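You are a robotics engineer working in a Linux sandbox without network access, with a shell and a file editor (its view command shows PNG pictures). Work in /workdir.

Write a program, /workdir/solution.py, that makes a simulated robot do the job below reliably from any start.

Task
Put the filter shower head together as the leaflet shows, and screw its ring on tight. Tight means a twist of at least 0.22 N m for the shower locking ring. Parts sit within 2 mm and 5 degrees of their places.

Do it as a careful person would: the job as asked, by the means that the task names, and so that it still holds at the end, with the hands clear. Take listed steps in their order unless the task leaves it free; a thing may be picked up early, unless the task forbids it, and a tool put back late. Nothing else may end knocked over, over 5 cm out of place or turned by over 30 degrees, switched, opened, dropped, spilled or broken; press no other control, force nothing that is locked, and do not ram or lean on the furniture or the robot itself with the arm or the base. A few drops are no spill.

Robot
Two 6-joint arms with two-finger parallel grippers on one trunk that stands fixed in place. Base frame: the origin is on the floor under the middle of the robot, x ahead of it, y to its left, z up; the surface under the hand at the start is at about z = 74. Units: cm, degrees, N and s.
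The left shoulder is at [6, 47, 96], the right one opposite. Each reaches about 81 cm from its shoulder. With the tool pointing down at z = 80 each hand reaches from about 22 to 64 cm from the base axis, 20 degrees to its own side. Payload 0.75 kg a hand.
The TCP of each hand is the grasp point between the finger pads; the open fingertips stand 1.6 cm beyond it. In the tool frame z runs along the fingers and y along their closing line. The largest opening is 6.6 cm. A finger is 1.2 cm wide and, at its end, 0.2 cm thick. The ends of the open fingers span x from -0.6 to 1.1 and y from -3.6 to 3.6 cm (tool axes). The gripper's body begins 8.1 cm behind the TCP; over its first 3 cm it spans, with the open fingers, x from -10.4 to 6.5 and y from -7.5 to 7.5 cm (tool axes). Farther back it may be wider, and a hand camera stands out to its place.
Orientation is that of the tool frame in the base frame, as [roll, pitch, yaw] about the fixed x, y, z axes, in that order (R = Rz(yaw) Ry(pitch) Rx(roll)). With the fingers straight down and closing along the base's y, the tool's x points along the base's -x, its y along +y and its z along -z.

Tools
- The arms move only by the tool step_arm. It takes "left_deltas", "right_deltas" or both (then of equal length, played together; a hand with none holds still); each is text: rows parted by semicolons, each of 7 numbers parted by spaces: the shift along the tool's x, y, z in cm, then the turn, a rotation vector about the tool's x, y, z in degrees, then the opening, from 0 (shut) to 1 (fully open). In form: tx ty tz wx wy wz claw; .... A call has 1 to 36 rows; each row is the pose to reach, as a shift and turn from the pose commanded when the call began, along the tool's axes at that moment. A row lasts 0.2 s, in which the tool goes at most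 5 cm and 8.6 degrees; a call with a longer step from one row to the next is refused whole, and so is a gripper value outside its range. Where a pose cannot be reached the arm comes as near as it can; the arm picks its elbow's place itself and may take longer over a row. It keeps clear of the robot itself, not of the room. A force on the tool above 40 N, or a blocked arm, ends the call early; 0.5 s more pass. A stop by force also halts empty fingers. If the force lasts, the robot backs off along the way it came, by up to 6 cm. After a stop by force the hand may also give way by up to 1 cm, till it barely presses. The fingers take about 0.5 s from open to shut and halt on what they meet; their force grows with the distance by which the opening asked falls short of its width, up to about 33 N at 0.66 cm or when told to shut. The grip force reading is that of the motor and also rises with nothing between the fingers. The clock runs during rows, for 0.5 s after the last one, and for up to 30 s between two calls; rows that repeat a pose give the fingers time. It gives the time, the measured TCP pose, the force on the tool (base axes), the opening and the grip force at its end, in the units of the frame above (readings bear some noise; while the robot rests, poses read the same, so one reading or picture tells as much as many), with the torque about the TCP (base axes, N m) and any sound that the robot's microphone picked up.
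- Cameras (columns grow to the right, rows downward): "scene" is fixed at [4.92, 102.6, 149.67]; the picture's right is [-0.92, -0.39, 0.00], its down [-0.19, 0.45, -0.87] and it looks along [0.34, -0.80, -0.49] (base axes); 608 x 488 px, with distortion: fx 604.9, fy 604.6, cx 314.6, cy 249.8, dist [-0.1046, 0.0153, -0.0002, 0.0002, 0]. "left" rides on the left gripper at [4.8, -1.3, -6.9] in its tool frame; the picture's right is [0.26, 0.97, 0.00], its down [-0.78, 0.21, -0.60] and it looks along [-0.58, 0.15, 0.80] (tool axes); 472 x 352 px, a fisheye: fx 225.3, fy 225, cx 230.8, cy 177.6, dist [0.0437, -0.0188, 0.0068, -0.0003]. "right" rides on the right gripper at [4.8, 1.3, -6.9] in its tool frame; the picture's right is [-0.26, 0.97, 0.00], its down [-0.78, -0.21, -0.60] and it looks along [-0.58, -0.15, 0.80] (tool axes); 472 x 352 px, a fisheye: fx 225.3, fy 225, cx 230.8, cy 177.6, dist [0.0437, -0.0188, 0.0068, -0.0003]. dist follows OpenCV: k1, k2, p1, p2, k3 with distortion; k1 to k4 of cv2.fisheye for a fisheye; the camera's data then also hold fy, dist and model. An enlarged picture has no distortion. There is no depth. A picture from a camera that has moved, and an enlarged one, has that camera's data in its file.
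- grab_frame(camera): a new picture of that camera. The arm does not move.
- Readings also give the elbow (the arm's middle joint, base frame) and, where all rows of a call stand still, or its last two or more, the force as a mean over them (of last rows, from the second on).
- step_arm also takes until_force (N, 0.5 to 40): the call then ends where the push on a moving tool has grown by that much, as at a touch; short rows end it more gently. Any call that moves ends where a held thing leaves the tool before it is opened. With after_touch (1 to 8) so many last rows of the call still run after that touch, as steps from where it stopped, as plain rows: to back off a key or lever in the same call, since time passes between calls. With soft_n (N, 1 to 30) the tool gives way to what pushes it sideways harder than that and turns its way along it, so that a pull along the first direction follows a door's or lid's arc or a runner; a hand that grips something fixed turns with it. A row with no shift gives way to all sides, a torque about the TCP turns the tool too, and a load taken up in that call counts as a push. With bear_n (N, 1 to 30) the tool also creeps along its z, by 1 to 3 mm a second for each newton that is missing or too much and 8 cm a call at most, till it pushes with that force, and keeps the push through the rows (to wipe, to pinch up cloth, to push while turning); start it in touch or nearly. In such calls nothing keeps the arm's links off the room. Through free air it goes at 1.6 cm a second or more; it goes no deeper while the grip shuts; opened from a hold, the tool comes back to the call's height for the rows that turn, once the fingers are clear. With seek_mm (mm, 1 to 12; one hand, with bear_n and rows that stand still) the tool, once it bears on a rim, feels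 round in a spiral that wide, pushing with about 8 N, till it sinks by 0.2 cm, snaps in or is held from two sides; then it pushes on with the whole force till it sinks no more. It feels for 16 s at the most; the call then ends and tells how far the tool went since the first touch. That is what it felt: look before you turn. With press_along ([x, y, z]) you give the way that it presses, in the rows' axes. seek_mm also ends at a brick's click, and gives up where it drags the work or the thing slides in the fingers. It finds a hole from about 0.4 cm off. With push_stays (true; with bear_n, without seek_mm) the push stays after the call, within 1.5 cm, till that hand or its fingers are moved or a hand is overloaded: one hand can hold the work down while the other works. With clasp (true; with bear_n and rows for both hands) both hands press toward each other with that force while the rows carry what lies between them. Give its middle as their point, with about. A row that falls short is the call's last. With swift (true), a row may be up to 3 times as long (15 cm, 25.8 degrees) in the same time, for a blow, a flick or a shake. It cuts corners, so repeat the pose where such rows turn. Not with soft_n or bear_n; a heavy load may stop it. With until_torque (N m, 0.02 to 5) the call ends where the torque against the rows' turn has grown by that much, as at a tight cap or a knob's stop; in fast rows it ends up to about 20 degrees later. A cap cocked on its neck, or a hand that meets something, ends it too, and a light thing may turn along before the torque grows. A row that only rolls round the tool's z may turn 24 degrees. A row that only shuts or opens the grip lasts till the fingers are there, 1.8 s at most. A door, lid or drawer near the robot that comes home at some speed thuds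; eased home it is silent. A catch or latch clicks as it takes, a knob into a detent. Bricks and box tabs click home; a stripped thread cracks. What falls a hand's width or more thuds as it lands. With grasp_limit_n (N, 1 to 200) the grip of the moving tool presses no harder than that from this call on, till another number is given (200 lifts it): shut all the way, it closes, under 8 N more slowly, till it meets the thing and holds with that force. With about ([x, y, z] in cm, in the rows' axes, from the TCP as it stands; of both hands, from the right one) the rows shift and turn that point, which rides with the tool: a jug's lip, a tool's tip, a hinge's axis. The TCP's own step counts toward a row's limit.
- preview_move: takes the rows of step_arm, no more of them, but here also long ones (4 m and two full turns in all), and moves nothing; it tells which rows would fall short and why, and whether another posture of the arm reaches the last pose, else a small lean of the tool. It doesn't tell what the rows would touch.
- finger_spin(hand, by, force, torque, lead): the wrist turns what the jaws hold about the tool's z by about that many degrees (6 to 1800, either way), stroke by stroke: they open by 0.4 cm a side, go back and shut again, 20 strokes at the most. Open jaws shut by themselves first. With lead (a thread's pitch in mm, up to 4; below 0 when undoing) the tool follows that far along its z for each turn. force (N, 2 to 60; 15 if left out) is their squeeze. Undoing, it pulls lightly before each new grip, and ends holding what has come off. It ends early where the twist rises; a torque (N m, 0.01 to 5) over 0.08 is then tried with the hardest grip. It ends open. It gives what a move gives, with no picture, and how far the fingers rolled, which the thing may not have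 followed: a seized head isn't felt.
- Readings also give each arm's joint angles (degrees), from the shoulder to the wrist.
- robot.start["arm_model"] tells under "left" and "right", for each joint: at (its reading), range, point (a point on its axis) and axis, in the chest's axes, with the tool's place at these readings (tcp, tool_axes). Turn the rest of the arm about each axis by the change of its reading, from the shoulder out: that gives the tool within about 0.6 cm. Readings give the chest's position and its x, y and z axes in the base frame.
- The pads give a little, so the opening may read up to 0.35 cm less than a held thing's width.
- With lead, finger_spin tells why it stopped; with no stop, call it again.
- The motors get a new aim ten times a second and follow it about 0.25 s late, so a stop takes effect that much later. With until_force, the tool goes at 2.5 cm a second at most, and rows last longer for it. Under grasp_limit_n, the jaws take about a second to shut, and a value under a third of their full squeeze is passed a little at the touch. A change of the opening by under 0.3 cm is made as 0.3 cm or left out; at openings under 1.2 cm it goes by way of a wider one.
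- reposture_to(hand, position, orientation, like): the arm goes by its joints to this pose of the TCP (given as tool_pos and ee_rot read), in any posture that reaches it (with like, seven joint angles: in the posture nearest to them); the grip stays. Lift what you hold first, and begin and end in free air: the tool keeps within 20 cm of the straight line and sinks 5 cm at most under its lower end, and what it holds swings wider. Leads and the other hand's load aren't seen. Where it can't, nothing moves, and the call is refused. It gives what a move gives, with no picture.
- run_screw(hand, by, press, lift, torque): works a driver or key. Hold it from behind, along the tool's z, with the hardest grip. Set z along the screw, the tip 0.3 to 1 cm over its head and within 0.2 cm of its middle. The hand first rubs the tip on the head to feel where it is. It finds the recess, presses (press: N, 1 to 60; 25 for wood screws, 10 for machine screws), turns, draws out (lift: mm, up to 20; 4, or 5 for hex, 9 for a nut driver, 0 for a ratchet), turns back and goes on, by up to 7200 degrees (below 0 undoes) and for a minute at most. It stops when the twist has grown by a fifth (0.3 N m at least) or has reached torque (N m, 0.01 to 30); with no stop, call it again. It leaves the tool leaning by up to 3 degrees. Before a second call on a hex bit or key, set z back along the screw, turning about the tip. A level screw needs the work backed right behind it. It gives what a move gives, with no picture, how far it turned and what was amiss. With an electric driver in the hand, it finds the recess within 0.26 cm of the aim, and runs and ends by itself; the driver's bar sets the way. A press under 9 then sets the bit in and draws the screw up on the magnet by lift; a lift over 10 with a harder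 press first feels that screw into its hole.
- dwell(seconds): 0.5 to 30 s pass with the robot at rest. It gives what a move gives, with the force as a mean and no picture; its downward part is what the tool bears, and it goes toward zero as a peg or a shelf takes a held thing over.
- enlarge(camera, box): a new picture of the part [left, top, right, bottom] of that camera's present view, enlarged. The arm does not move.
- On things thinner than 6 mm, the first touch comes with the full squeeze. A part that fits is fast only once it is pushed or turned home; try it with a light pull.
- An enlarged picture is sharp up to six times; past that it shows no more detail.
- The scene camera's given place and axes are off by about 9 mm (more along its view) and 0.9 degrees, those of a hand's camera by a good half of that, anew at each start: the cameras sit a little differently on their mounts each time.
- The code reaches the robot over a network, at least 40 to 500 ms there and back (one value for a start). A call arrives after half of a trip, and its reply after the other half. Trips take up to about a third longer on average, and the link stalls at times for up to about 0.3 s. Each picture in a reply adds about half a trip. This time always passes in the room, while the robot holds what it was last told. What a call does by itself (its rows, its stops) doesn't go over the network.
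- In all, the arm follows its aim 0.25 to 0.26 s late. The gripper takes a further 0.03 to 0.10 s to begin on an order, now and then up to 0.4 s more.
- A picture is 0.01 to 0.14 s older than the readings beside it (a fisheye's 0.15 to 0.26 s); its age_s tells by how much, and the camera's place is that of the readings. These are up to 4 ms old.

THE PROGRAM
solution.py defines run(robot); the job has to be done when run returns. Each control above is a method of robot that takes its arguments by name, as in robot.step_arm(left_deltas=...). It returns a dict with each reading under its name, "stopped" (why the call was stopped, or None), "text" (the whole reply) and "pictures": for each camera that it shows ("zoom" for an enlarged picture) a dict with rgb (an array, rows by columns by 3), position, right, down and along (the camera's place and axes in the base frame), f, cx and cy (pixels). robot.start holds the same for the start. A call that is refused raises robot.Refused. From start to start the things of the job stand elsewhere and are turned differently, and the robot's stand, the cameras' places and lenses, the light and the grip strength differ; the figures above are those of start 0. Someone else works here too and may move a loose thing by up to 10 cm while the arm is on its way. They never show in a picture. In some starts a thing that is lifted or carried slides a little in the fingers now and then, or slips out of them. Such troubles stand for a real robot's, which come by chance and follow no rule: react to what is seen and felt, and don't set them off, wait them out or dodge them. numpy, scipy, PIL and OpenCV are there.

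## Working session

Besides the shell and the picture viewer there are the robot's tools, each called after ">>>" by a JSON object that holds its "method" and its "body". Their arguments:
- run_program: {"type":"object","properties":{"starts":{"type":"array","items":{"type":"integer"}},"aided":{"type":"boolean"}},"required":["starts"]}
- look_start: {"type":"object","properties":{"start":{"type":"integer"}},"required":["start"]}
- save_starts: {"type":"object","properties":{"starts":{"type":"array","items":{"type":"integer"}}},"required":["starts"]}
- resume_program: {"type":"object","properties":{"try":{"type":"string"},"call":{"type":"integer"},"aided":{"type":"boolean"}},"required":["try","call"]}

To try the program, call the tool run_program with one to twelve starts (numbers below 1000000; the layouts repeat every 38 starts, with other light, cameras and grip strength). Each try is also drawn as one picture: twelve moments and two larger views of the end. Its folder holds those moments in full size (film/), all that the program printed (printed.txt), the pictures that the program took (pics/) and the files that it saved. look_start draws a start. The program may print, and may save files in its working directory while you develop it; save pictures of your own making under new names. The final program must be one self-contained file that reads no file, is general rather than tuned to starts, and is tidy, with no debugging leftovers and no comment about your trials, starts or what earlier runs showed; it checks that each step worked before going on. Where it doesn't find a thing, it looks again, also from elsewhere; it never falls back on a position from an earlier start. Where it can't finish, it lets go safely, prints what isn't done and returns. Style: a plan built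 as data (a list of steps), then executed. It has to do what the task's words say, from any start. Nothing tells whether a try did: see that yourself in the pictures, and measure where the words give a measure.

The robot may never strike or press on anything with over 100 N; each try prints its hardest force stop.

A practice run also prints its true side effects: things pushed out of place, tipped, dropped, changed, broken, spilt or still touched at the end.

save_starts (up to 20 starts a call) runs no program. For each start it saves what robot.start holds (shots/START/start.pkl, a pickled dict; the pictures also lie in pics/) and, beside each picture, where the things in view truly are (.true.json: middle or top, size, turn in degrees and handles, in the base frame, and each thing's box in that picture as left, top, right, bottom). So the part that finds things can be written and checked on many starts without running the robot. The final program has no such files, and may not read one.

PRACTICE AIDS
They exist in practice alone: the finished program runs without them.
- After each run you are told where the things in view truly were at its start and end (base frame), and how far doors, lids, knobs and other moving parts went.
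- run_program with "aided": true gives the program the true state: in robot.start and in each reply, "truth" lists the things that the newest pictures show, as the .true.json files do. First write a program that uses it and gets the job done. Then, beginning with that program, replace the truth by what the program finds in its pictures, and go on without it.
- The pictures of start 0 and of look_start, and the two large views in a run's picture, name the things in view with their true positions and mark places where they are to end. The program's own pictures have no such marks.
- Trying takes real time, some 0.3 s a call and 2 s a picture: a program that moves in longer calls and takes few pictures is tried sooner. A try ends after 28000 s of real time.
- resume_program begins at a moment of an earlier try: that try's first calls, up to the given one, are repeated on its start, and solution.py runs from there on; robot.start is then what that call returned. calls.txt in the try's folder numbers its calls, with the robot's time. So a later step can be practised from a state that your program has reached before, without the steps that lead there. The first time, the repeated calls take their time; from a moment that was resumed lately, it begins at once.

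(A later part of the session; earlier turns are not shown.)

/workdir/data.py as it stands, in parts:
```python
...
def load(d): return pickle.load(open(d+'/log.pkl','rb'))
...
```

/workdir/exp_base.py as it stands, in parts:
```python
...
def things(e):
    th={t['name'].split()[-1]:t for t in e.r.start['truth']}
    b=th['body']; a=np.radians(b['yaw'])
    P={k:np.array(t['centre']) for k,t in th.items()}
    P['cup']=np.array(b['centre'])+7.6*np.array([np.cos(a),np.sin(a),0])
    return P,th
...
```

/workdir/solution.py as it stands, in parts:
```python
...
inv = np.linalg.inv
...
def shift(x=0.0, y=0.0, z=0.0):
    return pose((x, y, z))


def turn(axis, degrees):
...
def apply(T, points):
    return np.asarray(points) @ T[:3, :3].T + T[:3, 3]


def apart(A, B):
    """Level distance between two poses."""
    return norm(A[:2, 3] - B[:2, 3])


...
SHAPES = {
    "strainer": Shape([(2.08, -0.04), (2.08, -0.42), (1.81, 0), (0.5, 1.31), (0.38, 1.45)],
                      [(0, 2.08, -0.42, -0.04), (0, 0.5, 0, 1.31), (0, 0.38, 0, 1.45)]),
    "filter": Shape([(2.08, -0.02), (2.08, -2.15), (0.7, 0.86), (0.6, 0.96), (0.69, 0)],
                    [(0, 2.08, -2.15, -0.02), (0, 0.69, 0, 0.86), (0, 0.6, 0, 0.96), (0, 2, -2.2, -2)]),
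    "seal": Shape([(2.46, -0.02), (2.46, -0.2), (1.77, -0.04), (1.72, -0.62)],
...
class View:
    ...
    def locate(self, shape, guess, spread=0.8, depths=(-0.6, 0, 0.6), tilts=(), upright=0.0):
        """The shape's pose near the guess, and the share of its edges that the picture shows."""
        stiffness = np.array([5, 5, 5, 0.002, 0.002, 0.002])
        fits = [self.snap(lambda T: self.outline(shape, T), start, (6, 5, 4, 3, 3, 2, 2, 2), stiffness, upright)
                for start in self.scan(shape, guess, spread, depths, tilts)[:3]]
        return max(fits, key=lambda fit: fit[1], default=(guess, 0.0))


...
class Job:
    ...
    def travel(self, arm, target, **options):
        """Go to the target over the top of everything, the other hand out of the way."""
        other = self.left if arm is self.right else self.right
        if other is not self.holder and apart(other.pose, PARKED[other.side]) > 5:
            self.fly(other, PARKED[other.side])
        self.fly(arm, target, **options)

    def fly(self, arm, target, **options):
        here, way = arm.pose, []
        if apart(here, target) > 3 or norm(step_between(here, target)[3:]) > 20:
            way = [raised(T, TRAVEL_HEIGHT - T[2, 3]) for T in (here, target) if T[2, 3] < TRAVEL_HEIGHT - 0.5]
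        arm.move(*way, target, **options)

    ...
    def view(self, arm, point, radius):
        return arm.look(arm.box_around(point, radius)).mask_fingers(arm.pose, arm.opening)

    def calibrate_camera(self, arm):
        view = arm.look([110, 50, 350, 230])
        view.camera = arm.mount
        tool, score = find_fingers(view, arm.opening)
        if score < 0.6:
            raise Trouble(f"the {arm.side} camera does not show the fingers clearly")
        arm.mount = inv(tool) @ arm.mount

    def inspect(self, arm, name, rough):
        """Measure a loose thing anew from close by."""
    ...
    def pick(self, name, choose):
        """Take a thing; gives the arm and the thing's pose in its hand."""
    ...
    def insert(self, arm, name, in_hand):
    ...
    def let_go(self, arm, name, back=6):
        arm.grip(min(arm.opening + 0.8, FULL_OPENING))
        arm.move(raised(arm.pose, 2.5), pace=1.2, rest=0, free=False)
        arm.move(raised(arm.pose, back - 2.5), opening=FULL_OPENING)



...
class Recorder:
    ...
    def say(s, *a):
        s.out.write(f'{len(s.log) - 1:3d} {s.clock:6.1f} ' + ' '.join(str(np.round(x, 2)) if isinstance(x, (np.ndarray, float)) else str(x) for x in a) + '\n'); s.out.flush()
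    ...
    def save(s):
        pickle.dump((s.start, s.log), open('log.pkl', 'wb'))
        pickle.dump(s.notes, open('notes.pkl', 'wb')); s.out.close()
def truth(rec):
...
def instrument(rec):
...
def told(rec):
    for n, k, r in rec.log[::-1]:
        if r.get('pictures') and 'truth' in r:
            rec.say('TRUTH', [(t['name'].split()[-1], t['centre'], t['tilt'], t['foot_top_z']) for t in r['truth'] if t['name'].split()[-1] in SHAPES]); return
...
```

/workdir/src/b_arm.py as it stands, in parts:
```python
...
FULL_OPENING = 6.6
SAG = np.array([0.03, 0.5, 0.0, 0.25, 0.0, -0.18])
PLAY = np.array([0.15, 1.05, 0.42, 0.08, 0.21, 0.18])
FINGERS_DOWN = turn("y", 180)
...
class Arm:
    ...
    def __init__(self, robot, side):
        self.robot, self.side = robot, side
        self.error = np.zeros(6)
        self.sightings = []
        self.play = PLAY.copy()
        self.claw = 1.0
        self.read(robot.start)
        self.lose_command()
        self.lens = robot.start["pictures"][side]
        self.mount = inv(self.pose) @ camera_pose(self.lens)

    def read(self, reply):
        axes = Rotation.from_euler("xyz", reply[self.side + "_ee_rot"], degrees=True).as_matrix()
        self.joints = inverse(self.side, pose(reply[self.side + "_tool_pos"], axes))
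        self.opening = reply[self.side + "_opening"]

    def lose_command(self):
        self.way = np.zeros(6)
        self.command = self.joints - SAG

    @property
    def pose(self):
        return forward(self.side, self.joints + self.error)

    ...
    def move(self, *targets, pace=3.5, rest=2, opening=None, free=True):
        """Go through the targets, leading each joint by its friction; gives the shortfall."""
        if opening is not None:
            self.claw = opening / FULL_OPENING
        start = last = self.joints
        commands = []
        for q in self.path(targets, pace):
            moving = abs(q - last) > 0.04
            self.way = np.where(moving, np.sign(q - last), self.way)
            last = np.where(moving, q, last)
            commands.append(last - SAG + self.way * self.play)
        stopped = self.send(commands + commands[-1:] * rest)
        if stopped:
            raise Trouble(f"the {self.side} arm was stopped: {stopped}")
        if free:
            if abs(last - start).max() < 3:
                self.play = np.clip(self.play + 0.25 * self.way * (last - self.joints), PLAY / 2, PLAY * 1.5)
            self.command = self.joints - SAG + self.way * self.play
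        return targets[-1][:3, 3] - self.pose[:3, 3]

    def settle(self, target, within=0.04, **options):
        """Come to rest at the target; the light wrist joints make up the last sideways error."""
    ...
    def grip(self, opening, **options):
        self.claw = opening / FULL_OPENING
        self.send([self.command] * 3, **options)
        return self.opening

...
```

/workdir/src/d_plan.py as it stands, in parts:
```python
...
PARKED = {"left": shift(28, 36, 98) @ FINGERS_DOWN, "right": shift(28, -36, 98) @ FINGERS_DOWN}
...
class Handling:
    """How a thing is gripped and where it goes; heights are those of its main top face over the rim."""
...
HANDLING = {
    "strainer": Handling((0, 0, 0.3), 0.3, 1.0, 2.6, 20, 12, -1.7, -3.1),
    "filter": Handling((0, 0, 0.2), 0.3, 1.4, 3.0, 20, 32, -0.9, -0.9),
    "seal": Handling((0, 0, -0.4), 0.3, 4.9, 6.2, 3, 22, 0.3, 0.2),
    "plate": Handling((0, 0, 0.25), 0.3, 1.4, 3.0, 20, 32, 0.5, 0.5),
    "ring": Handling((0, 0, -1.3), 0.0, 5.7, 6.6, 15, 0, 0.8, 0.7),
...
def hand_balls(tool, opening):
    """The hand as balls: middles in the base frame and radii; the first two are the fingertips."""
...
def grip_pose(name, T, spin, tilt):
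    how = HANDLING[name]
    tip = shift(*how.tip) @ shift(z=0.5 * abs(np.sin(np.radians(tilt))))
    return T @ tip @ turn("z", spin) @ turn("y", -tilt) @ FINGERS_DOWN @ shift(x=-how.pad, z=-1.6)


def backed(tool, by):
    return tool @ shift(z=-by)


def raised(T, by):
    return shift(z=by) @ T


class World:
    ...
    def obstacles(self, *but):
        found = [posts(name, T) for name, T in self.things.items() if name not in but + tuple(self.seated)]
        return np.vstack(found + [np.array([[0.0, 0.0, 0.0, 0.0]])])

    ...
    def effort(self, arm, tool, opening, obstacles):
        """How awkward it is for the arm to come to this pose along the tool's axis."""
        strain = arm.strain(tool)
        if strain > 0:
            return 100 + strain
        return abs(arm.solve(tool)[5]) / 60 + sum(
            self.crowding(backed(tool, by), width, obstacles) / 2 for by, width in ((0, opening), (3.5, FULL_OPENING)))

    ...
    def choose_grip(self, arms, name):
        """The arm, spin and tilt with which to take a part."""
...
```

```bash
cd /workdir && cat src/d_plan.py src/e_job.py src/z_dev.py x3.py x5.py dev.py shw.py
```

```text
# ---------------------------------------------------------------- planning

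TABLE, BOARD_TOP = 74.0, 75.2
BOARD_HALF = np.array([14.0, 22.0])
LEAFLET_LEAN = np.radians(28)
PLATFORM_EDGE, PLATFORM_TOP = 18.3, 83.0
TRAVEL_HEIGHT = 87.0
HANDLE_END, HANDLE_AXIS = 18.0, -2.3
PARKED = {"left": shift(28, 36, 98) @ FINGERS_DOWN, "right": shift(28, -36, 98) @ FINGERS_DOWN}


@dataclass
class Handling:
    """How a thing is gripped and where it goes; heights are those of its main top face over the rim."""
    tip: tuple              # where the fingertips go, in the thing's frame
    pad: float              # where on the pads it lies, along the tool's x
    width: float
    approach: float         # opening on the way to it
    squeeze: float
    tilt: float = 0         # how far the hand may lean from its axis when it is put in
    release: float = 0      # height at which it is let go
    seat: float = 0         # height at which it ends


HANDLING = {
    "strainer": Handling((0, 0, 0.3), 0.3, 1.0, 2.6, 20, 12, -1.7, -3.1),
    "filter": Handling((0, 0, 0.2), 0.3, 1.4, 3.0, 20, 32, -0.9, -0.9),
    "seal": Handling((0, 0, -0.4), 0.3, 4.9, 6.2, 3, 22, 0.3, 0.2),
    "plate": Handling((0, 0, 0.25), 0.3, 1.4, 3.0, 20, 32, 0.5, 0.5),
    "ring": Handling((0, 0, -1.3), 0.0, 5.7, 6.6, 15, 0, 0.8, 0.7),
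    "body": Handling((-6.0, 0, HANDLE_AXIS - 1.2), 0.3, 2.4, 4.6, 33),
    "handle": Handling((-13.0, 0, HANDLE_AXIS - 1.2), 0.3, 2.5, 4.6, 33),
}


def hand_balls(tool, opening):
    """The hand as balls: middles in the base frame and radii; the first two are the fingertips."""
    fingers = [(x, side * (opening / 2 + out), z, r)
               for x, out, z, r in ((0.35, -0.1, 1.1, 0.5), (0.3, -0.1, 0.2, 0.9), (0.2, 0.1, -1.2, 1.3),
                                    (0.1, 0.4, -3.2, 1.8), (0, 0.3, -5.8, 2.1)) for side in (-1, 1)]
    rail = [(0, y, -10.4, 2.3) for y in (-5.4, -2.7, 0, 2.7, 5.4)]
    rest = [(5, 0, -8.3, 2.4), (-4.5, 0, -11, 2.6), (-8, 0, -10.8, 2.7), (0, 0, -15, 3.6), (0, 0, -20, 3.8)]
    balls = np.array(fingers + rail + rest)
    return apply(tool, balls[:, :3]), balls[:, 3]


def posts(name, T):
    """A thing as upright cylinders: x, y, radius, top."""
    shape = SHAPES[name]
    out = [(*T[:2, 3], shape.radius, T[2, 3] + shape.top + shape.radius * norm(T[:2, 2]) / 2)]
    if name == "body":
        out += [(*apply(T, (-x, 0, 0))[:2], 1.4, T[2, 3] + HANDLE_AXIS + 1.3)
                for x in np.linspace(3.5, HANDLE_END - 1, 10)]
    return np.array(out)


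def gap_beyond(sideways, upward):
    """Distance from a solid that ends at a side and at a top."""
    return np.hypot(np.maximum(sideways, 0), np.maximum(upward, 0)) + np.minimum(np.maximum(sideways, upward), 0)


def grip_pose(name, T, spin, tilt):
    how = HANDLING[name]
    tip = shift(*how.tip) @ shift(z=0.5 * abs(np.sin(np.radians(tilt))))
    return T @ tip @ turn("z", spin) @ turn("y", -tilt) @ FINGERS_DOWN @ shift(x=-how.pad, z=-1.6)


def backed(tool, by):
    return tool @ shift(z=-by)


def raised(T, by):
    return shift(z=by) @ T


class World:
    """Where things are believed to be."""

    def __init__(self):
        self.board = None
        self.things = {}
        self.seated = []
        self.other_hand = None

    def inside_board(self, points):
        """How far inside the board's edge points lie."""
        local = (np.asarray(points)[..., :2] - self.board[:2, 3]) @ self.board[:2, :2]
        return (BOARD_HALF - abs(local)).min(-1)

    def obstacles(self, *but):
        found = [posts(name, T) for name, T in self.things.items() if name not in but + tuple(self.seated)]
        return np.vstack(found + [np.array([[0.0, 0.0, 0.0, 0.0]])])

    def crowding(self, tool, opening, obstacles):
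        """A penalty for a hand that comes near anything."""
        middle, radius = hand_balls(tool, opening)
        z = middle[:, 2]
        sideways = norm(middle[:, None, :2] - obstacles[:, :2], axis=2) - obstacles[:, 2]
        things = gap_beyond(sideways, z[:, None] - obstacles[:, 3]).min(1) - radius
        ground = z - np.where(self.inside_board(middle) > 0, BOARD_TOP, TABLE) - radius
        ground[:4] += (1.2, 1.2, 0.8, 0.8)
        beyond = apply(inv(self.board), middle)[:, 0] - BOARD_HALF[0]
        leaflet = (z - TABLE) * np.sin(LEAFLET_LEAN) - (beyond - 1.5) * np.cos(LEAFLET_LEAN) - radius
        platform = gap_beyond(middle[:, 0] - PLATFORM_EDGE, z - PLATFORM_TOP) - radius + 0.5
        gaps = [things, ground, leaflet + 0.3 * np.maximum(1 - leaflet, 0), platform]
        if self.other_hand is not None:
            others, sizes = self.other_hand
            gaps.append((norm(middle[:, None] - others, axis=2) - sizes).min(1) - radius - 1.5)
        return 10 * sum(max(0, 1.2 - gap.min()) ** 2 for gap in gaps)

    def effort(self, arm, tool, opening, obstacles):
        """How awkward it is for the arm to come to this pose along the tool's axis."""
        strain = arm.strain(tool)
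        if strain > 0:
            return 100 + strain
        return abs(arm.solve(tool)[5]) / 60 + sum(
            self.crowding(backed(tool, by), width, obstacles) / 2 for by, width in ((0, opening), (3.5, FULL_OPENING)))

    def set_down(self, arm, name, in_hand, place, spins=range(0, 360, 15)):
        """The cheapest way to bring a held thing to a place: its cost and its pose there."""
        obstacles = self.obstacles(name, "body") if apart(place, self.things["body"]) < 1 else self.obstacles(name)
        opening = HANDLING[name].width + 0.6
        options = [place @ turn("z", spin) for spin in spins]
        costs = [self.effort(arm, T @ inv(in_hand), opening, obstacles) for T in options]
        return min(costs), options[int(np.argmin(costs))]

    def put_in(self, arm, name, in_hand):
        """Like set_down, for the part's place in the body."""
        how = HANDLING[name]
        cost, T = self.set_down(arm, name, in_hand, self.things["body"] @ shift(z=how.release))
        leaning = angle(in_hand[:3, 2], -UP) > how.tilt + 3
        return cost + 100 * (leaning or (name == "ring" and arm.side != "right")), T

    def choose_grip(self, arms, name):
        """The arm, spin and tilt with which to take a part."""
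        obstacles, options = self.obstacles(name), []
        for arm in arms:
            for tilt in (0, 10, 20, 30, 37, -10, -20):
                onward = self.put_in(arm, name, inv(grip_pose(name, np.eye(4), 0, tilt)))[0]
                for spin in range(0, 360, 15):
                    tool = grip_pose(name, self.things[name], spin, tilt)
                    cost = self.effort(arm, tool, HANDLING[name].approach, obstacles)
                    options.append((cost + abs(tilt) / 8 + min(onward, 15), arm, spin, tilt))
        return min(options, key=lambda option: option[0])


# ----------------------------------------------------------------- the job

class Job:
    def __init__(self, robot):
        self.robot = robot
        self.arms = [Arm(robot, side) for side in ("left", "right")]
        self.left, self.right = self.arms
        self.world = World()
        self.holder = None

    # -- moving about

    def travel(self, arm, target, **options):
        """Go to the target over the top of everything, the other hand out of the way."""
        other = self.left if arm is self.right else self.right
        if other is not self.holder and apart(other.pose, PARKED[other.side]) > 5:
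            self.fly(other, PARKED[other.side])
        self.fly(arm, target, **options)

    def fly(self, arm, target, **options):
        here, way = arm.pose, []
        if apart(here, target) > 3 or norm(step_between(here, target)[3:]) > 20:
            way = [raised(T, TRAVEL_HEIGHT - T[2, 3]) for T in (here, target) if T[2, 3] < TRAVEL_HEIGHT - 0.5]
        arm.move(*way, target, **options)

    # -- looking

    def view(self, arm, point, radius):
        return arm.look(arm.box_around(point, radius)).mask_fingers(arm.pose, arm.opening)

    def calibrate_camera(self, arm):
        view = arm.look([110, 50, 350, 230])
        view.camera = arm.mount
        tool, score = find_fingers(view, arm.opening)
        if score < 0.6:
            raise Trouble(f"the {arm.side} camera does not show the fingers clearly")
        arm.mount = inv(tool) @ arm.mount

    def inspect(self, arm, name, rough):
        """Measure a loose thing anew from close by."""
        shape, guess = SHAPES[name], self.world.things[name]
        view = self.view(arm, guess[:3, 3], 7 if rough else 4)
        if name == "body":
            T, score = view.locate(shape, guess, 3 if rough else 0.8, (-1, 0, 1), upright=30)
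        elif rough:
            T, score = view.locate(shape, stood(guess), 3, (-1.2, 0, 1.2), (15, 30))
        else:
            T, score = view.locate(shape, guess)
        if score < 0.3:
            raise Trouble(f"the {name} is not where it was")
        if not rough and name != "body" and self.world.inside_board(T[:3, 3]) > 1.5:
            T = arm.calibrate(T, BOARD_TOP - shape.foot)
        self.world.things[name] = T
        return T

    # -- handling

    def pick(self, name, choose):
        """Take a thing; gives the arm and the thing's pose in its hand."""
        how = HANDLING[name]
        thing = "body" if name == "handle" else name
        _, arm, spin, tilt = choose()
        self.travel(arm, backed(grip_pose(name, self.world.things[thing], spin, tilt), 8), opening=FULL_OPENING)
        T = self.inspect(arm, thing, True)
        _, _, spin, tilt = choose([arm])
        self.fly(arm, backed(grip_pose(name, T, spin, tilt), 3.5), rest=3)
        T = self.inspect(arm, thing, False)
        tool = grip_pose(name, T, spin, tilt)
        arm.move(backed(tool, 2), opening=how.approach)
        arm.settle(tool, within=0.12, pace=0.8)
        width = arm.grip(0, grasp_limit_n=how.squeeze)
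        if not how.width - 0.6 < width < how.width + 0.35:
            raise Trouble(f"the fingers missed the {name}")
        return arm, inv(arm.pose) @ T

    def see_held(self, arm, name, in_hand, view):
        T, score = view.locate(SHAPES[name], arm.pose @ in_hand, 0.6, (-0.4, 0, 0.4), (8,))
        if score < 0.3:
            raise Trouble(f"the {name} is not in the hand")
        view.cover.append((SHAPES[name], T))
        return inv(arm.pose) @ T

    def insert(self, arm, name, in_hand):
        how, shape, world = HANDLING[name], SHAPES[name], self.world
        for height in (4.5, 3.0):
            cost, T = world.put_in(arm, name, in_hand)
            if cost >= 100:
                raise Trouble(f"the {name} cannot be put in as it is held")
            self.travel(arm, raised(T, height - how.release - shape.foot) @ inv(in_hand), rest=3)
            view = self.view(arm, apply(arm.pose, (0.8, 0, 3)), 5.2)
            in_hand = self.see_held(arm, name, in_hand, view)
            body, score = view.locate(SHAPES["body"], world.things["body"], 1.5, upright=30)
            if score < 0.2:
                raise Trouble("the body is not where it was")
            world.things["body"] = stood(body)
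        _, T = world.put_in(arm, name, in_hand)
        tool = T @ inv(in_hand)
        top = max([0] + [HANDLING[part].seat for part in world.seated[-1:]])
        arm.settle(raised(tool, top + 0.35 - how.release - shape.foot), pace=0.8)
        self.view(arm, apply(arm.pose, (0.8, 0, 2)), 5.2)
        miss = arm.move(raised(tool, top - 0.25 - how.release - shape.foot), pace=0.15, free=False)
        miss = arm.move(tool, pace=0.3, free=False)
        self.view(arm, apply(arm.pose, (0.8, 0, 2)), 5.2)
        return miss

    def let_go(self, arm, name, back=6):
        arm.grip(min(arm.opening + 0.8, FULL_OPENING))
        arm.move(raised(arm.pose, 2.5), pace=1.2, rest=0, free=False)
        arm.move(raised(arm.pose, back - 2.5), opening=FULL_OPENING)



# ======== development only
import pickle, time, traceback
class Recorder:
    def __init__(s, robot):
        s._r = robot; s.start = robot.start; s.log = []; s.notes = []; s.clock = robot.start['clock']; s.out = open('trace.txt', 'w')
    def __getattr__(s, name):
        def call(**k):
            r = getattr(s._r, name)(**k)
            s.log.append((name, k, r)); s.clock = r.get('clock', s.clock)
            if r.get('stopped') or name not in ('step_arm', 'enlarge'): s.say(name, r['text'][:300].replace('\n', ' | ') if name != 'step_arm' else r['stopped'])
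            return r
        return call
    def say(s, *a):
        s.out.write(f'{len(s.log) - 1:3d} {s.clock:6.1f} ' + ' '.join(str(np.round(x, 2)) if isinstance(x, (np.ndarray, float)) else str(x) for x in a) + '\n'); s.out.flush()
    def note(s, kind, **k):
        s.notes.append((len(s.log) - 1, kind, k))
    def save(s):
        pickle.dump((s.start, s.log), open('log.pkl', 'wb'))
        pickle.dump(s.notes, open('notes.pkl', 'wb')); s.out.close()
def truth(rec):
    th = {t['name'].split()[-1]: t for t in rec.start['truth']}
    out = {}
    for k in SHAPES:
        if k not in th: continue
        t = th[k]; s = SHAPES[k]; T = pose(t['centre']) @ shift(z=-(s.top + s.foot) / 2)
        if k == 'body': T = T @ turn('z', t['yaw']) @ shift(7.6)
        out[k] = T
    b = th['board']
    return out, shift(*b['centre'][:2], BOARD_TOP) @ turn('z', (b['yaw'] + 45) % 90 - 45)
def instrument(rec):
    np.set_printoptions(suppress=True, linewidth=200)
    def wrap(cls, name, after):
        f = getattr(cls, name)
        def g(*a, **k):
            r = f(*a, **k); after(r, *a, **k); return r
        setattr(cls, name, g)
    def nm(shape): return next((k for k, v in SHAPES.items() if v is shape), 'stack')
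    def located(r, v, shape, guess, *a, **k):
        rec.note('fit', name=nm(shape), shape=(shape.circles, shape.solids), T=r[0], q=r[1], camera=v.camera, guess=guess, args=a, kw=k, free=np.packbits(v.free), cover=[((c.circles, c.solids), T) for c, T in v.cover], pic=getattr(v, 'pic', None), tool=getattr(v, 'tool', None))
        rec.say('   fit', nm(shape), float(r[1]), r[0][:3, 3], np.degrees(r[0][:2, 2]).round(1), 'moved', r[0][:3, 3] - guess[:3, 3])
    wrap(View, 'locate', located)
    def looked(v, arm, box):
        v.pic = len(rec.log) - 1; v.tool = arm.pose; rec.note('look', side=arm.side, joints=arm.joints, error=arm.error, mount=arm.mount, opening=arm.opening)
    wrap(Arm, 'look', looked)
    wrap(Arm, 'move', lambda r, arm, *t, **k: rec.say('      move', arm.side[0], t[-1][:3, 3].round(1), 'miss', r, 'q', arm.joints.round(0), '' if k.get('free', True) else rec.log[-1][2][arm.side + '_contact_force']))
    wrap(Arm, 'grip', lambda r, arm, o, **k: rec.say('   grip', arm.side, float(o), '->', r, rec.log[-1][2][arm.side + '_grip_force']))
    wrap(Arm, 'calibrate', lambda r, arm, *a: rec.say('   calib', arm.side, arm.error, r[:3, 3], np.degrees(r[:2, 2]).round(1)))
    wrap(Job, 'see_held', lambda r, job, arm, name, *a: rec.say('   held', name, r[:3, 3], np.degrees(r[:2, 2]).round(1)))
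    wrap(Job, 'calibrate_camera', lambda r, job, arm: rec.say('mount', arm.side, arm.mount[:3, 3]))
    wrap(World, 'choose_grip', lambda r, w, arms, name: rec.say('choose', name, float(r[0]), r[1].side, r[2:]))
def told(rec):
    for n, k, r in rec.log[::-1]:
        if r.get('pictures') and 'truth' in r:
            rec.say('TRUTH', [(t['name'].split()[-1], t['centre'], t['tilt'], t['foot_top_z']) for t in r['truth'] if t['name'].split()[-1] in SHAPES]); return
def run(robot):
    rec = Recorder(robot); instrument(rec)
    try:
        job = Job(rec); w = job.world
        w.things, w.board = truth(rec)
        for arm in job.arms:
            job.fly(arm, shift(w.board[0, 3] - 4, 25 if arm is job.left else -20, 92) @ FINGERS_DOWN)
            job.calibrate_camera(arm)
        for name in ('strainer', 'filter', 'seal', 'plate', 'ring'):
            arm, H = job.pick(name, lambda arms=job.arms: w.choose_grip(arms, name))
            miss = job.insert(arm, name, H)
            job.let_go(arm, name)
            w.seated.append(name)
            v = job.view(arm, w.things['body'][:3, 3], 4.5); v.locate(SHAPES['body'], w.things['body'], upright=30); told(rec)
    except Exception:
        print(traceback.format_exc()[-700:])
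    rec.save()
def run(robot):
    rec = Recorder(robot); instrument(rec)
    job = Job(rec)
    for arm in job.arms: arm.move(shift(42, 19 if arm is job.left else -19, 104) @ FINGERS_DOWN)
    for arm in job.arms:
        job.calibrate_camera(arm)
        arm.look([50, 0, 420, 240])
    for arm in job.arms:
        arm.move(shift(30, 14 if arm is job.left else -14, 102) @ FINGERS_DOWN)
        arm.look([50, 0, 420, 240])
    rec.save()
import glob,pickle
for _f in sorted(glob.glob('/workdir/src/[a-y]_*.py')): exec(open(_f).read())
from data import load,sheet
np.set_printoptions(suppress=True,linewidth=170,precision=2)
def notes(d): return pickle.load(open(d+'/notes.pkl','rb'))
def draw(v,shape,T,size=360,crop=3.8,im=None):
    P,_=v.outline(shape,T,60); c=v.pixels(T[:3,3]); h=crop*v.f/((T[:3,3]-v.eye)@v.camera[:3,2]); k=size/2/h
    M=np.array([[k,0,size/2-k*c[0]],[0,k,size/2-k*c[1]]])
    im=cv2.warpAffine(v.rgb,M,(size,size),flags=cv2.INTER_CUBIC)
    fr=cv2.warpAffine(v.free,M,(size,size)); im[fr==0]=im[fr==0]//2+np.uint8([0,0,70])
    for u in v.pixels(P)*k+M[:,2]: cv2.circle(im,(int(u[0]*16),int(u[1]*16)),13,(255,0,255),-1,cv2.LINE_AA,4)
    return im
def true_world(s):
    import json
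    st=pickle.load(open(f'/workdir/shots/{s}/start.pkl','rb')); th={}
    for f in glob.glob(f'/workdir/shots/{s}/pics/*.true.json'):
        for t in json.load(open(f))['things']: th[t['name'].split()[-1]]=t
    w=World()
    for k,sh in SHAPES.items():
        t=th[k]; T=pose(t['centre'])@shift(z=-(sh.top+sh.foot)/2)
        if k=='body': T=T@turn('z',t['yaw'])@shift(7.6)
        w.things[k]=T
    b=th['board']; w.board=shift(*b['centre'][:2],BOARD_TOP)@turn('z',(b['yaw']+45)%90-45)
    for k in SHAPES:
        if th[k]['tilt']>3:
            l=apply(inv(w.board),w.things[k][:3,3])[:2]; i=np.argmin(BOARD_HALF-abs(l)); d=w.board[:3,i]*np.sign(l[i]); t=np.radians(th[k]['tilt'])
            w.things[k]=stood(w.things[k],UP*np.cos(t)+d*np.sin(t))
    R=type('R',(),{'start':st}); return w,[Arm(R,'left'),Arm(R,'right')],th
def view_of(log,k):
    v=View(log[k['pic']][2]['pictures']['zoom'],k['camera']); v.free=np.unpackbits(k['free']).reshape(v.free.shape); v.cover=[(Shape(*c),T) for c,T in k['cover']]; return v
from dev import *
import sys
d=sys.argv[1]; lo,hi=(int(sys.argv[2]),int(sys.argv[3])) if len(sys.argv)>3 else (0,9999)
st,log=load(d); P={}
for i,kind,k in notes(d):
    if kind=='fit' and lo<=k['pic']<=hi: P.setdefault(k['pic'],[]).append(k)
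ims=[];lab=[]
for i,(n,kw,r) in enumerate(log):
    if n!='enlarge' or not lo<=i<=hi: continue
    im=r['pictures']['zoom']['rgb'].copy(); l=str(i)
    for k,c in zip(P.get(i,[]),[(255,0,255),(0,255,0),(255,255,0)]*9):
        v=view_of(log,k); pts,_=v.outline(Shape(*k['shape']),k['T'],48); l+=' %s %.2f'%(k['name'],k['q'])
        for u in v.pixels(pts): cv2.circle(im,(int(u[0]*16),int(u[1]*16)),14,c,-1,cv2.LINE_AA,4)
    ims.append(im); lab.append(l)
n=len(ims); cols=3 if n<=6 else 4 if n<=16 else 5 if n<=25 else 6
sheet(ims,'pics/m.png',cols,min(1,3.2/cols),lab)
```

```bash
cd /workdir && cat data.py lay.py && python3 lay.py && ls start0/pics && ls runs
```

```text
import pickle, glob, numpy as np
from PIL import Image, ImageDraw
def load(d): return pickle.load(open(d+'/log.pkl','rb'))
def sheet(ims,out,cols,scale=1.0,labels=None):
    ims=[Image.fromarray(i) for i in ims]
    w=int(max(i.width for i in ims)*scale); h=int(max(i.height for i in ims)*scale)
    M=Image.new('RGB',(w*cols,h*((len(ims)+cols-1)//cols)))
    for k,i in enumerate(ims):
        i=i.resize((int(i.width*scale),int(i.height*scale)),Image.LANCZOS)
        if labels: ImageDraw.Draw(i).text((2,2),str(labels[k]),fill=(255,0,255))
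        M.paste(i,((k%cols)*w,(k//cols)*h))
    M.save(out)
import json,glob,numpy as np,pickle
for s in range(20):
    T={}
    for f in glob.glob(f'shots/{s}/pics/*.true.json'):
        j=json.load(open(f))
        j=j if isinstance(j,list) else j.get('things',j)
        for t in j: T[t['name'].split()[-1]]=t
    o='%2d '%s
    for k in ['board','body','strainer','filter','seal','plate','ring']:
        if k not in T: o+=k[:3]+' -- '; continue
        t=T[k]; c=t.get('centre')
        if k=='body':
            a=np.radians(t['yaw']); o+='cup(%.0f,%.0f) y%.0f '%(c[0]+7.6*np.cos(a),c[1]+7.6*np.sin(a),t['yaw'])
        else: o+='%s(%.0f,%.0f%s) '%(k[:3],c[0],c[1],' t%.0f'%t['tilt'] if t.get('tilt',0)>3 else '')
    print(o)
 0 boa(46,6) cup(47,7) y-63 str(59,-12) fil(59,15) sea(49,-16 t25) pla(31,3 t33) rin(39,-1) 
 1 boa(40,9) cup(41,9) y-63 str(51,7) fil(50,29) sea(34,-14 t25) pla(47,-8) rin(34,1) 
 2 boa(41,-5) cup(36,-2) y-89 str(50,-2) fil(51,8) sea(32,-21) pla(32,-29 t12) rin(35,-12) 
 3 boa(52,0) cup(53,0) y-66 str(38,2) fil(61,5) sea(48,-14) pla(41,-18) rin(45,-7) 
 4 boa(40,-3) cup(38,13) y52 str(54,11) fil(54,-6) sea(29,-19) pla(48,-20) rin(39,-12) 
 5 boa(40,8) cup(36,11) y-84 str(51,8) fil(49,22) sea(29,-21) pla(35,-8) rin(45,-3) 
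 6 boa(46,2) cup(46,8) y-15 str(42,-15) fil(57,10) sea(44,-28) pla(31,-8 t31) rin(40,-5) 
 7 boa(46,11) cup(47,11) y-66 str(31,-8 t29) fil(56,12) sea(44,-10) pla(52,-11) rin(39,3) 
 8 boa(40,14) cup(41,14) y-63 str(30,-8) fil(44,-4) sea(54,11) pla(45,-14) rin(34,7) 
 9 boa(44,12) cup(48,15) y5 str(37,-10 t32) fil(52,28) sea(57,15) pla(51,-8) rin(44,3) 
10 boa(40,3) cup(43,8) y2 str(37,-18) fil(53,-3) sea(54,-10) pla(35,17) rin(44,-6) 
11 boa(35,5) cup(31,7) y-100 str(49,8) fil(47,26) sea(46,-1) pla(41,-19 t13) rin(29,-4) 
12 boa(40,2) cup(49,7) y3 str(38,-14) fil(50,24) sea(50,-2) pla(41,-21 t22) rin(34,-6) 
13 boa(36,-0) cup(28,15) y115 str(41,-24 t23) fil(49,3) sea(28,-17) pla(48,-9) rin(29,-7) 
14 boa(50,4) cup(51,4) y-64 str(35,-5 t24) fil(61,21) sea(60,-8) pla(56,-18) rin(45,-6) 
15 boa(45,4) cup(46,4) y-61 str(59,1) fil(31,-2) sea(33,-26) pla(48,-18) rin(39,-4) 
16 boa(46,1) cup(46,1) y-65 str(58,-19) fil(56,21) sea(56,-9) pla(40,-22 t28) rin(39,-7) 
17 boa(34,5) cup(35,5) y-63 str(20,4) fil(43,21) sea(47,12) pla(47,-12) rin(30,-5) 
18 boa(41,-3) cup(46,3) y16 str(31,-21) fil(49,-11) sea(53,-19) pla(38,-28) rin(35,-10) 
19 boa(45,1) cup(46,1) y-62 str(38,-23 t29) fil(55,14) sea(31,-13 t33) pla(54,-14) rin(40,-8) 
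000_left.json
000_left.png
000_right.json
000_right.png
000_scene.json
000_scene.png
002_start0
003_start2
004_start10
004_start7
004_start8
005_start0
005_start12
005_start16
005_start19
005_start2
005_start3
005_start5
005_start9
006_start15
006_start3
006_start4
006_start5
007_start1
007_start10
007_start17
007_start6
008_start3
009_start11
009_start2
009_start40
009_start5
010_start2
010_start5
011_start0
011_start13
011_start14
011_start17
011_start18
011_start3
011_start4
011_start8
```

View /workdir/start0/pics/000_scene.png

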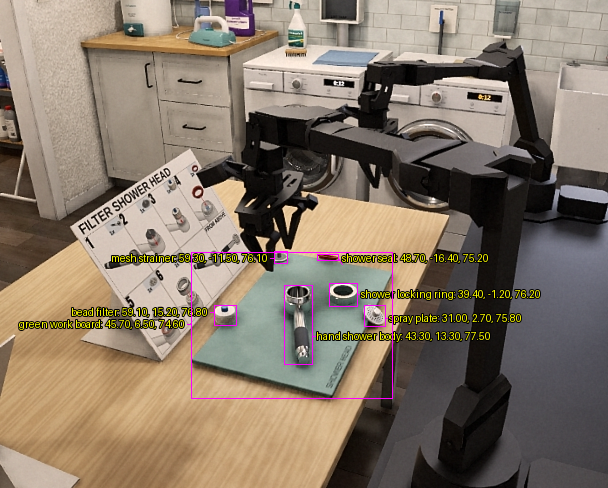

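```bash
cd /workdir && python3 - <<'E'
import re
p='src/d_plan.py'; s=open(p).read()
s=s.replace('''    seat: float = 0         # height at which it ends
''','''    seat: float = 0         # height at which it ends
    wall: float = 0         # radius of the wall, if it is pinched by that
''')
s=s.replace('''"strainer": Handling((0, 0, 0.3), 0.3, 1.0, 2.6, 20, 12, -1.7, -3.1),''','''"strainer": Handling((0, 0, 0.3), 0.3, 1.0, 2.6, 20, 17, -1.7, -3.58),''')
s=s.replace('''32, -0.9, -0.9),''','''32, -1.0, -1.3),''')
s=s.replace('''    return T @ tip @ turn("z", spin) @ turn("y", -tilt)''','''    return T @ tip @ turn("z", spin) @ shift(y=how.wall) @ turn("y", -tilt)''')
open(p,'w').write(s)
p='src/b_arm.py'; s=open(p).read()
s=s.replace("PLAY = np.array([0.15, 1.05, 0.42, 0.08, 0.21, 0.18])","PLAY = np.array([0.15, 1.1, 0.38, 0.15, 0.21, 0.18])")
s=s.replace("PLAY / 2, PLAY * 1.5)","0.8 * PLAY, 1.2 * PLAY)")
s=s.replace('''        self.read(robot.start)
        self.lose_command()
''','''        self.read(robot.start)
        self.way = np.zeros(6)
        self.command = self.joints - SAG
''')
s=s.replace('''    def lose_command(self):
        self.way = np.zeros(6)
        self.command = self.joints - SAG
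''','''    def lose_command(self):
        self.way = np.zeros(6)
        self.command = self.joints
''')
open(p,'w').write(s)
E
cat > x6.py <<'E'
def refresh(rec, job):
    r = rec.grab_frame(camera='scene')
    for t in r['truth']:
        k = t['name'].split()[-1]
        if k in SHAPES and k not in job.world.seated:
            s = SHAPES[k]; T = pose(t['centre']) @ shift(z=-(s.top + s.foot) / 2)
            if k == 'body': T = T @ turn('z', t['yaw']) @ shift(7.6)
            if apart(T, job.world.things[k]) > 2: job.world.things[k] = T; rec.say('refresh', k, T[:3, 3])
def take(rec, job, name, choose):
    for i in range(3):
        try: return job.pick(name, choose)
        except Trouble as e:
            rec.say('TROUBLE', e)
            for arm in job.arms: arm.move(raised(arm.pose, max(0, 90 - arm.pose[2, 3])), opening=FULL_OPENING)
            refresh(rec, job)
def run(robot):
    rec = Recorder(robot); instrument(rec)
    try:
        job = Job(rec); w = job.world
        w.things, w.board = truth(rec)
        wall = int(robot.start['pictures']['left']['rgb'].sum()) % 2
        print('wall', wall)
        if wall: HANDLING['seal'] = Handling((0, 0, -0.45), 0.3, 0.75, 2.2, 12, 22, 0.45, 0.2, 2.1)
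        for arm in job.arms:
            job.fly(arm, shift(w.board[0, 3] - 4, 25 if arm is job.left else -20, 92) @ FINGERS_DOWN)
            job.calibrate_camera(arm)
        for name in ('strainer', 'filter', 'seal', 'plate'):
            arm, H = take(rec, job, name, lambda arms=job.arms: w.choose_grip(arms, name))
            miss = job.insert(arm, name, H)
            job.let_go(arm, name)
            w.seated.append(name)
            v = job.view(arm, w.things['body'][:3, 3], 4.5); v.locate(SHAPES['body'], w.things['body'], upright=30); told(rec)
        arm, H = take(rec, job, 'ring', lambda arms=[job.right]: w.choose_grip([job.right], 'ring'))
        job.travel(arm, shift(34, -24, 92) @ FINGERS_DOWN)
        PARKED['right'] = arm.pose
        def hold(arms=None):
            o = [(w.effort(job.left, grip_pose('handle', w.things['body'], s, t), 4.6, w.obstacles('body', 'ring')) + abs(t - 15) / 8 + (0 if apply(inv(w.things['body']), apply(grip_pose('handle', w.things['body'], s, t), (-5, 0, 0)))[0] < -13 else 3), job.left, s, t) for s in (0, 180) for t in (-20, -10, 0, 10, 20)]
            b = min(o, key=lambda x: x[0]); rec.say('hold', b[0], b[2:]); return b
        _, _, s, t = hold(); tool = grip_pose('handle', w.things['body'], s, t)
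        job.travel(job.left, backed(tool, 6), opening=FULL_OPENING)
        job.inspect(job.left, 'body', False); tool = grip_pose('handle', w.things['body'], s, t)
        job.left.move(backed(tool, 3), opening=4.6); job.left.settle(tool, within=0.12, pace=0.8)
        job.left.grip(0, grasp_limit_n=33); job.holder = job.left
        rec.grab_frame(camera='scene'); told(rec)
        w.other_hand = hand_balls(job.left.pose, 2.5); w.things.pop('ring')
        job.insert(job.right, 'ring', H)
        job.right.move(raised(job.right.pose, -0.5), pace=0.2, free=False)
        rec.grab_frame(camera='scene'); told(rec)
        for i in range(3):
            r = rec.finger_spin(hand='right', by=720, force=15, torque=0.35, lead=1.5); rec.say(r['text'])
            rec.enlarge(camera='right', box=[140, 80, 330, 230]); told(rec)
            if 'no stop' not in r['text'] and i: break
        job.right.read(r); job.right.lose_command(); job.right.claw = 1
        job.let_go(job.right, 'ring'); job.let_go(job.left, 'handle')
        job.view(job.right, w.things['body'][:3, 3], 4.5); told(rec)
    except Exception:
        print(traceback.format_exc()[-700:])
    rec.save()
E
cat src/[a-z]_*.py x6.py > solution.py; python3 -c "
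import pickle
for s in (2,):
    st=pickle.load(open(f'shots/{s}/start.pkl','rb')); print(int(st['pictures']['left']['rgb'].sum())%2)"
```

```text
0
```

>>> {"method": "run_program", "body": {"starts": [2,40,78,116], "aided": true}}

```text
start 2: the program ran to its end; ended at 178 s after 121 calls; force stops 0; side effects: shower ring is still touched; picture: runs/012_start2/film.png
truly, at the start (base frame, cm): hand shower body middle [35.4, 5.7, 77.5], turned -89.0 degrees; mesh strainer middle [49.9, -2.5, 76.1], turned -82.0 degrees; bead filter middle [51.0, 7.8, 76.8], turned -169.0 degrees; shower seal middle [32.1, -20.7, 75.6], turned 95.0 degrees; spray plate middle [31.7, -29.0, 75.2], turned 19.0 degrees; shower locking ring middle [34.8, -12.3, 76.2], turned -89.0 degrees; green work board middle [41.2, -4.7, 74.6], turned -89.0 degrees; shower head leaflet middle [68.6, 1.8, 87.3], turned -90.0 degrees
truly, at the end (base frame, cm): hand shower body middle [35.5, 5.4, 77.5], turned -92.0 degrees; mesh strainer middle [35.2, -2.2, 76.7], turned -52.0 degrees; bead filter middle [35.2, -2.2, 77.9], turned -177.0 degrees; shower seal middle [35.3, -2.2, 79.7], turned 101.0 degrees; spray plate middle [35.3, -2.3, 80.6], turned 78.0 degrees; shower locking ring middle [34.6, -24.2, 90.7], turned -150.0 degrees; green work board middle [41.2, -4.7, 74.6], turned -89.0 degrees; shower head leaflet middle [68.6, 1.8, 87.3], turned -90.0 degrees
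wall 1
Traceback (most recent call last):
  File "solution.py", line 828, in run
    job.inspect(job.left, 'body', False); tool = grip_pose('handle', w.things['body'], s, t)
    ~~~~~~~~~~~^^^^^^^^^^^^^^^^^^^^^^^^^
  File "solution.py", line 671, in inspect
    raise Trouble(f"the {name} is not where it was")
<run_path>.Trouble: the body is not where it was

start 40: the program ran to its end; ended at 183 s after 131 calls; force stops 0; side effects: shower ring is still touched; picture: runs/012_start40/film.png
truly, at the start (base frame, cm): hand shower body middle [35.4, 5.7, 77.5], turned -89.0 degrees; mesh strainer middle [49.9, -2.5, 76.1], turned -82.0 degrees; bead filter middle [51.0, 7.8, 76.8], turned -169.0 degrees; shower seal middle [32.1, -20.7, 75.6], turned 95.0 degrees; spray plate middle [31.7, -29.0, 75.2], turned 19.0 degrees; shower locking ring middle [34.8, -12.3, 76.2], turned -89.0 degrees; green work board middle [41.2, -4.7, 74.6], turned -89.0 degrees; shower head leaflet middle [68.6, 1.8, 87.3], turned -90.0 degrees
truly, at the end (base frame, cm): hand shower body middle [35.4, 5.7, 77.5], turned -89.0 degrees; bead filter middle [35.5, -1.9, 77.9], turned 173.0 degrees; shower seal middle [35.5, -1.9, 79.7], turned 118.0 degrees; spray plate middle [35.3, -2.1, 80.8], turned 74.0 degrees; shower locking ring middle [34.7, -23.9, 90.7], turned -131.0 degrees; green work board middle [41.2, -4.7, 74.6], turned -89.0 degrees; shower head leaflet middle [68.6, 1.8, 87.3], turned -90.0 degrees
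wall 1
Traceback (most recent call last):
  File "solution.py", line 828, in run
    job.inspect(job.left, 'body', False); tool = grip_pose('handle', w.things['body'], s, t)
    ~~~~~~~~~~~^^^^^^^^^^^^^^^^^^^^^^^^^
  File "solution.py", line 671, in inspect
    raise Trouble(f"the {name} is not where it was")
<run_path>.Trouble: the body is not where it was

start 78: the program ran to its end; ended at 116 s after 86 calls; force stops 0; side effects: none; picture: runs/012_start78/film.png
truly, at the start (base frame, cm): hand shower body middle [35.4, 5.7, 77.5], turned -89.0 degrees; mesh strainer middle [49.9, -2.5, 76.1], turned -82.0 degrees; bead filter middle [51.0, 7.8, 76.8], turned -169.0 degrees; shower seal middle [32.1, -20.7, 75.6], turned 95.0 degrees; spray plate middle [31.7, -29.0, 75.2], turned 19.0 degrees; shower locking ring middle [34.8, -12.3, 76.2], turned -89.0 degrees; green work board middle [41.2, -4.7, 74.6], turned -89.0 degrees; shower head leaflet middle [68.6, 1.8, 87.3], turned -90.0 degrees
truly, at the end (base frame, cm): hand shower body middle [35.4, 5.6, 77.5], turned -90.0 degrees; bead filter middle [35.4, -2.0, 77.9], turned -178.0 degrees; shower seal middle [32.4, -20.4, 75.6], turned 104.0 degrees; spray plate middle [31.7, -29.1, 75.2], turned 19.0 degrees; shower locking ring middle [34.8, -12.3, 76.2], turned -89.0 degrees; green work board middle [41.2, -4.7, 74.6], turned -89.0 degrees; boat funnel middle [39.5, 58.5, 76.2], turned -90.0 degrees; boat funnel middle [39.5, 64.0, 76.2], turned -90.0 degrees; funnel crown middle [31.5, 66.1, 74.6], turned -90.0 degrees; shower head leaflet middle [68.6, 1.8, 87.3], turned -90.0 degrees; upper deck middle [48.5, 65.0, 75.0], turned -90.0 degrees; funnel crown middle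 [31.5, 72.3, 74.6], turned -90.0 degrees; wheelhouse middle [39.5, 71.5, 75.2], turned -80.0 degrees
wall 0
Traceback (most recent call last):
  File "solution.py", line 815, in run
    arm, H = take(rec, job, name, lambda arms=job.arms: w.choose_grip(arms, name))
    ^^^^^^
TypeError: cannot unpack non-iterable NoneType object

start 116: the program ran to its end; ended at 209 s after 127 calls; force stops 0; side effects: shower ring is still touched; picture: runs/012_start116/film.png
truly, at the start (base frame, cm): hand shower body middle [35.4, 5.7, 77.5], turned -89.0 degrees; mesh strainer middle [49.9, -2.5, 76.1], turned -82.0 degrees; bead filter middle [51.0, 7.8, 76.8], turned -169.0 degrees; shower seal middle [32.1, -20.7, 75.6], turned 95.0 degrees; spray plate middle [31.7, -29.0, 75.2], turned 19.0 degrees; shower locking ring middle [34.8, -12.3, 76.2], turned -89.0 degrees; green work board middle [41.2, -4.7, 74.6], turned -89.0 degrees
truly, at the end (base frame, cm): hand shower body middle [35.0, 5.6, 77.5], turned -87.0 degrees; bead filter middle [35.5, -1.9, 77.9], turned 173.0 degrees; shower seal middle [35.4, -1.9, 79.7], turned 99.0 degrees; spray plate middle [35.2, -2.0, 80.8], turned 74.0 degrees; shower locking ring middle [35.7, -23.8, 91.3], turned -149.0 degrees; green work board middle [41.2, -4.7, 74.6], turned -89.0 degrees; shower head leaflet middle [68.6, 1.8, 87.3], turned -90.0 degrees
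wall 1
Traceback (most recent call last):
  File "solution.py", line 828, in run
    job.inspect(job.left, 'body', False); tool = grip_pose('handle', w.things['body'], s, t)
    ~~~~~~~~~~~^^^^^^^^^^^^^^^^^^^^^^^^^
  File "solution.py", line 671, in inspect
    raise Trouble(f"the {name} is not where it was")
<run_path>.Trouble: the body is not where it was
```

```bash
cd /workdir && grep -v "move " runs/012_start40/trace.txt | cut -c1-330 | sed -n '1,200p' | tail -42; echo; grep -E "TROUBLE|grip|choose" runs/012_start78/trace.txt | tail -12; python3 shw.py runs/012_start40 62 140
```

```text
 62   90.2    fit seal 0.83 [ 31.43 -20.79  76.33] [-1.3 -0.5] moved [-0.67 -0.09  0.33]
 62   90.2 choose seal 0.17 right (45, 0)
 64   92.3    fit seal 0.78 [ 31.45 -20.77  76.31] [ 0.2 -0.1] moved [ 0.02  0.03 -0.02]
 64   92.3    calib right [ 0.   -0.21  0.72 -0.09  0.55  0.15] [ 31.4  -20.88  76.21] [ 0.2 -0.1]
 70  101.5    grip right 0.0 -> 0.67 20.2
 72  105.0    fit seal 0.76 [35.55 -1.23 85.07] [-2.6  2.4] moved [-0.05 -0.08 -0.33]
 72  105.0    held seal [ 0.48 -2.08  1.49] [-0.3  3.1]
 72  105.0    fit body 0.58 [34.96 -2.04 80.  ] [0.3 0.2] moved [-0.64 -0.8  -0.13]
 74  106.9    fit seal 0.75 [34.94 -2.08 83.62] [ 0.2 -0.1] moved [ 0.  0. -0.]
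 74  106.9    held seal [ 0.48 -2.08  1.49] [-0.2  3. ]
 74  106.9    fit body 0.58 [34.94 -2.03 79.99] [0.4 0.2] moved [-0.03  0.01 -0.02]
 84  119.6    grip right 1.39 -> 1.39 0.1
 87  122.3    fit body 0.3 [34.43 -2.28 79.92] [ 0.1 -0. ] moved [-0.51 -0.25 -0.07]
 87  122.3 TRUTH [('body', [35.4, 5.7, 77.5], 0, [75.2, 79.8]), ('strainer', [35.5, -2.0, 76.7], 0, [75.8, 77.7]), ('filter', [35.5, -1.9, 77.9], 0, [76.3, 79.5]), ('seal', [35.5, -1.9, 79.7], 0, [79.3, 80.1]), ('plate', [31.7, -29.1, 75.2], 12, [73.7, 76.8]), ('ring', [34.8, -12.3, 76.2], 0, [75.2, 77.1])]
 87  122.3 choose plate 0.14 right (30, 0)
 89  125.7    fit plate 0.7 [ 30.99 -29.21  74.82] [  0.9 -12.4] moved [-0.71 -0.21 -0.29]
 89  125.7 choose plate 0.09 right (0, 0)
 91  129.3    fit plate 0.66 [ 31.   -29.2   74.92] [  0.4 -12.7] moved [0.01 0.01 0.1 ]
 94  134.9    grip right 0.0 -> 1.28 18.5
 96  138.6    fit plate 0.65 [34.51 -2.6  84.75] [-1.3 -0.1] moved [-0.08  0.12  0.  ]
 96  138.6    held plate [0.41 0.01 1.86] [1.  0.6]
 96  138.6    fit body 0.72 [34.83 -2.2  80.42] [0.  0.1] moved [-0.11 -0.17  0.43]
 98  140.4    fit plate 0.67 [34.99 -2.18 84.08] [ 0.  -0.5] moved [ 0.   -0.   -0.01]
 98  140.4    held plate [0.41 0.01 1.87] [1.6 0.7]
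 98  140.4    fit body 0.45 [34.56 -2.52 80.56] [-0. -0.] moved [-0.27 -0.33  0.14]
108  152.5    grip right 2.06 -> 2.05 0.1
111  155.1    fit body 0.24 [34.5  -2.56 81.4 ] [-0.1 -0.1] moved [-0.06 -0.04  0.85]
111  155.1 TRUTH [('body', [35.4, 5.7, 77.5], 0, [75.2, 79.8]), ('strainer', [35.5, -2.0, 76.7], 0, [75.8, 77.7]), ('filter', [35.5, -1.9, 77.9], 0, [76.3, 79.5]), ('seal', [35.5, -1.9, 79.7], 0, [79.3, 80.1]), ('plate', [35.3, -2.1, 80.8], 6, [79.6, 82.1]), ('ring', [34.8, -12.3, 76.2], 0, [75.2, 77.1])]
111  155.1 choose ring 0.13 right (45, 0)
113  157.5    fit ring 0.64 [ 33.99 -12.7   77.3 ] [-15.4 -10. ] moved [-0.81 -0.4   0.1 ]
113  157.5 choose ring 0.14 right (75, 0)
115  160.9    fit ring 0.29 [ 33.54 -13.16  77.34] [-18.9 -12.9] moved [-0.45 -0.46  0.04]
115  160.9 TROUBLE the ring is not where it was
118  164.0 grab_frame taken
118  164.0 choose ring 0.14 right (75, 0)
120  165.7    fit ring 0.79 [ 33.9  -12.84  77.48] [-0.1 -0.2] moved [-0.09 -0.15  0.18]
120  165.7 choose ring 0.14 right (45, 0)
122  169.3    fit ring 0.66 [ 34.   -12.61  77.44] [-0.4 -0.1] moved [ 0.1   0.23 -0.04]
122  169.3    calib right [-0.   -0.18  0.85 -0.01  0.51  0.03] [ 33.92 -12.66  77.36] [-0.3 -0.1]
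127  176.8    grip right 0.0 -> 5.83 15.0
128  179.6 hold 2.54 (180, 10)
130  183.3    fit body 0.0 [35.51 -1.6  80.89] [-0. -0.] moved [0.95 0.92 0.33]

 53   70.7 choose seal 0.12 right (45, 0)
 56   77.0 choose seal 0.13 right (45, 0)
 62   86.9    grip right 0.0 -> 2.73 3.5
 62   86.9 TROUBLE the fingers missed the seal
 65   89.8 choose seal 0.12 right (45, 0)
 67   91.5 choose seal 0.13 right (45, 0)
 72  100.2    grip right 0.0 -> 2.62 3.8
 72  100.2 TROUBLE the fingers missed the seal
 75  103.2 choose seal 0.13 right (45, 0)
 77  104.8 choose seal 0.12 right (45, 0)
 82  113.2    grip right 0.0 -> 2.64 2.9
 82  113.2 TROUBLE the fingers missed the seal
```

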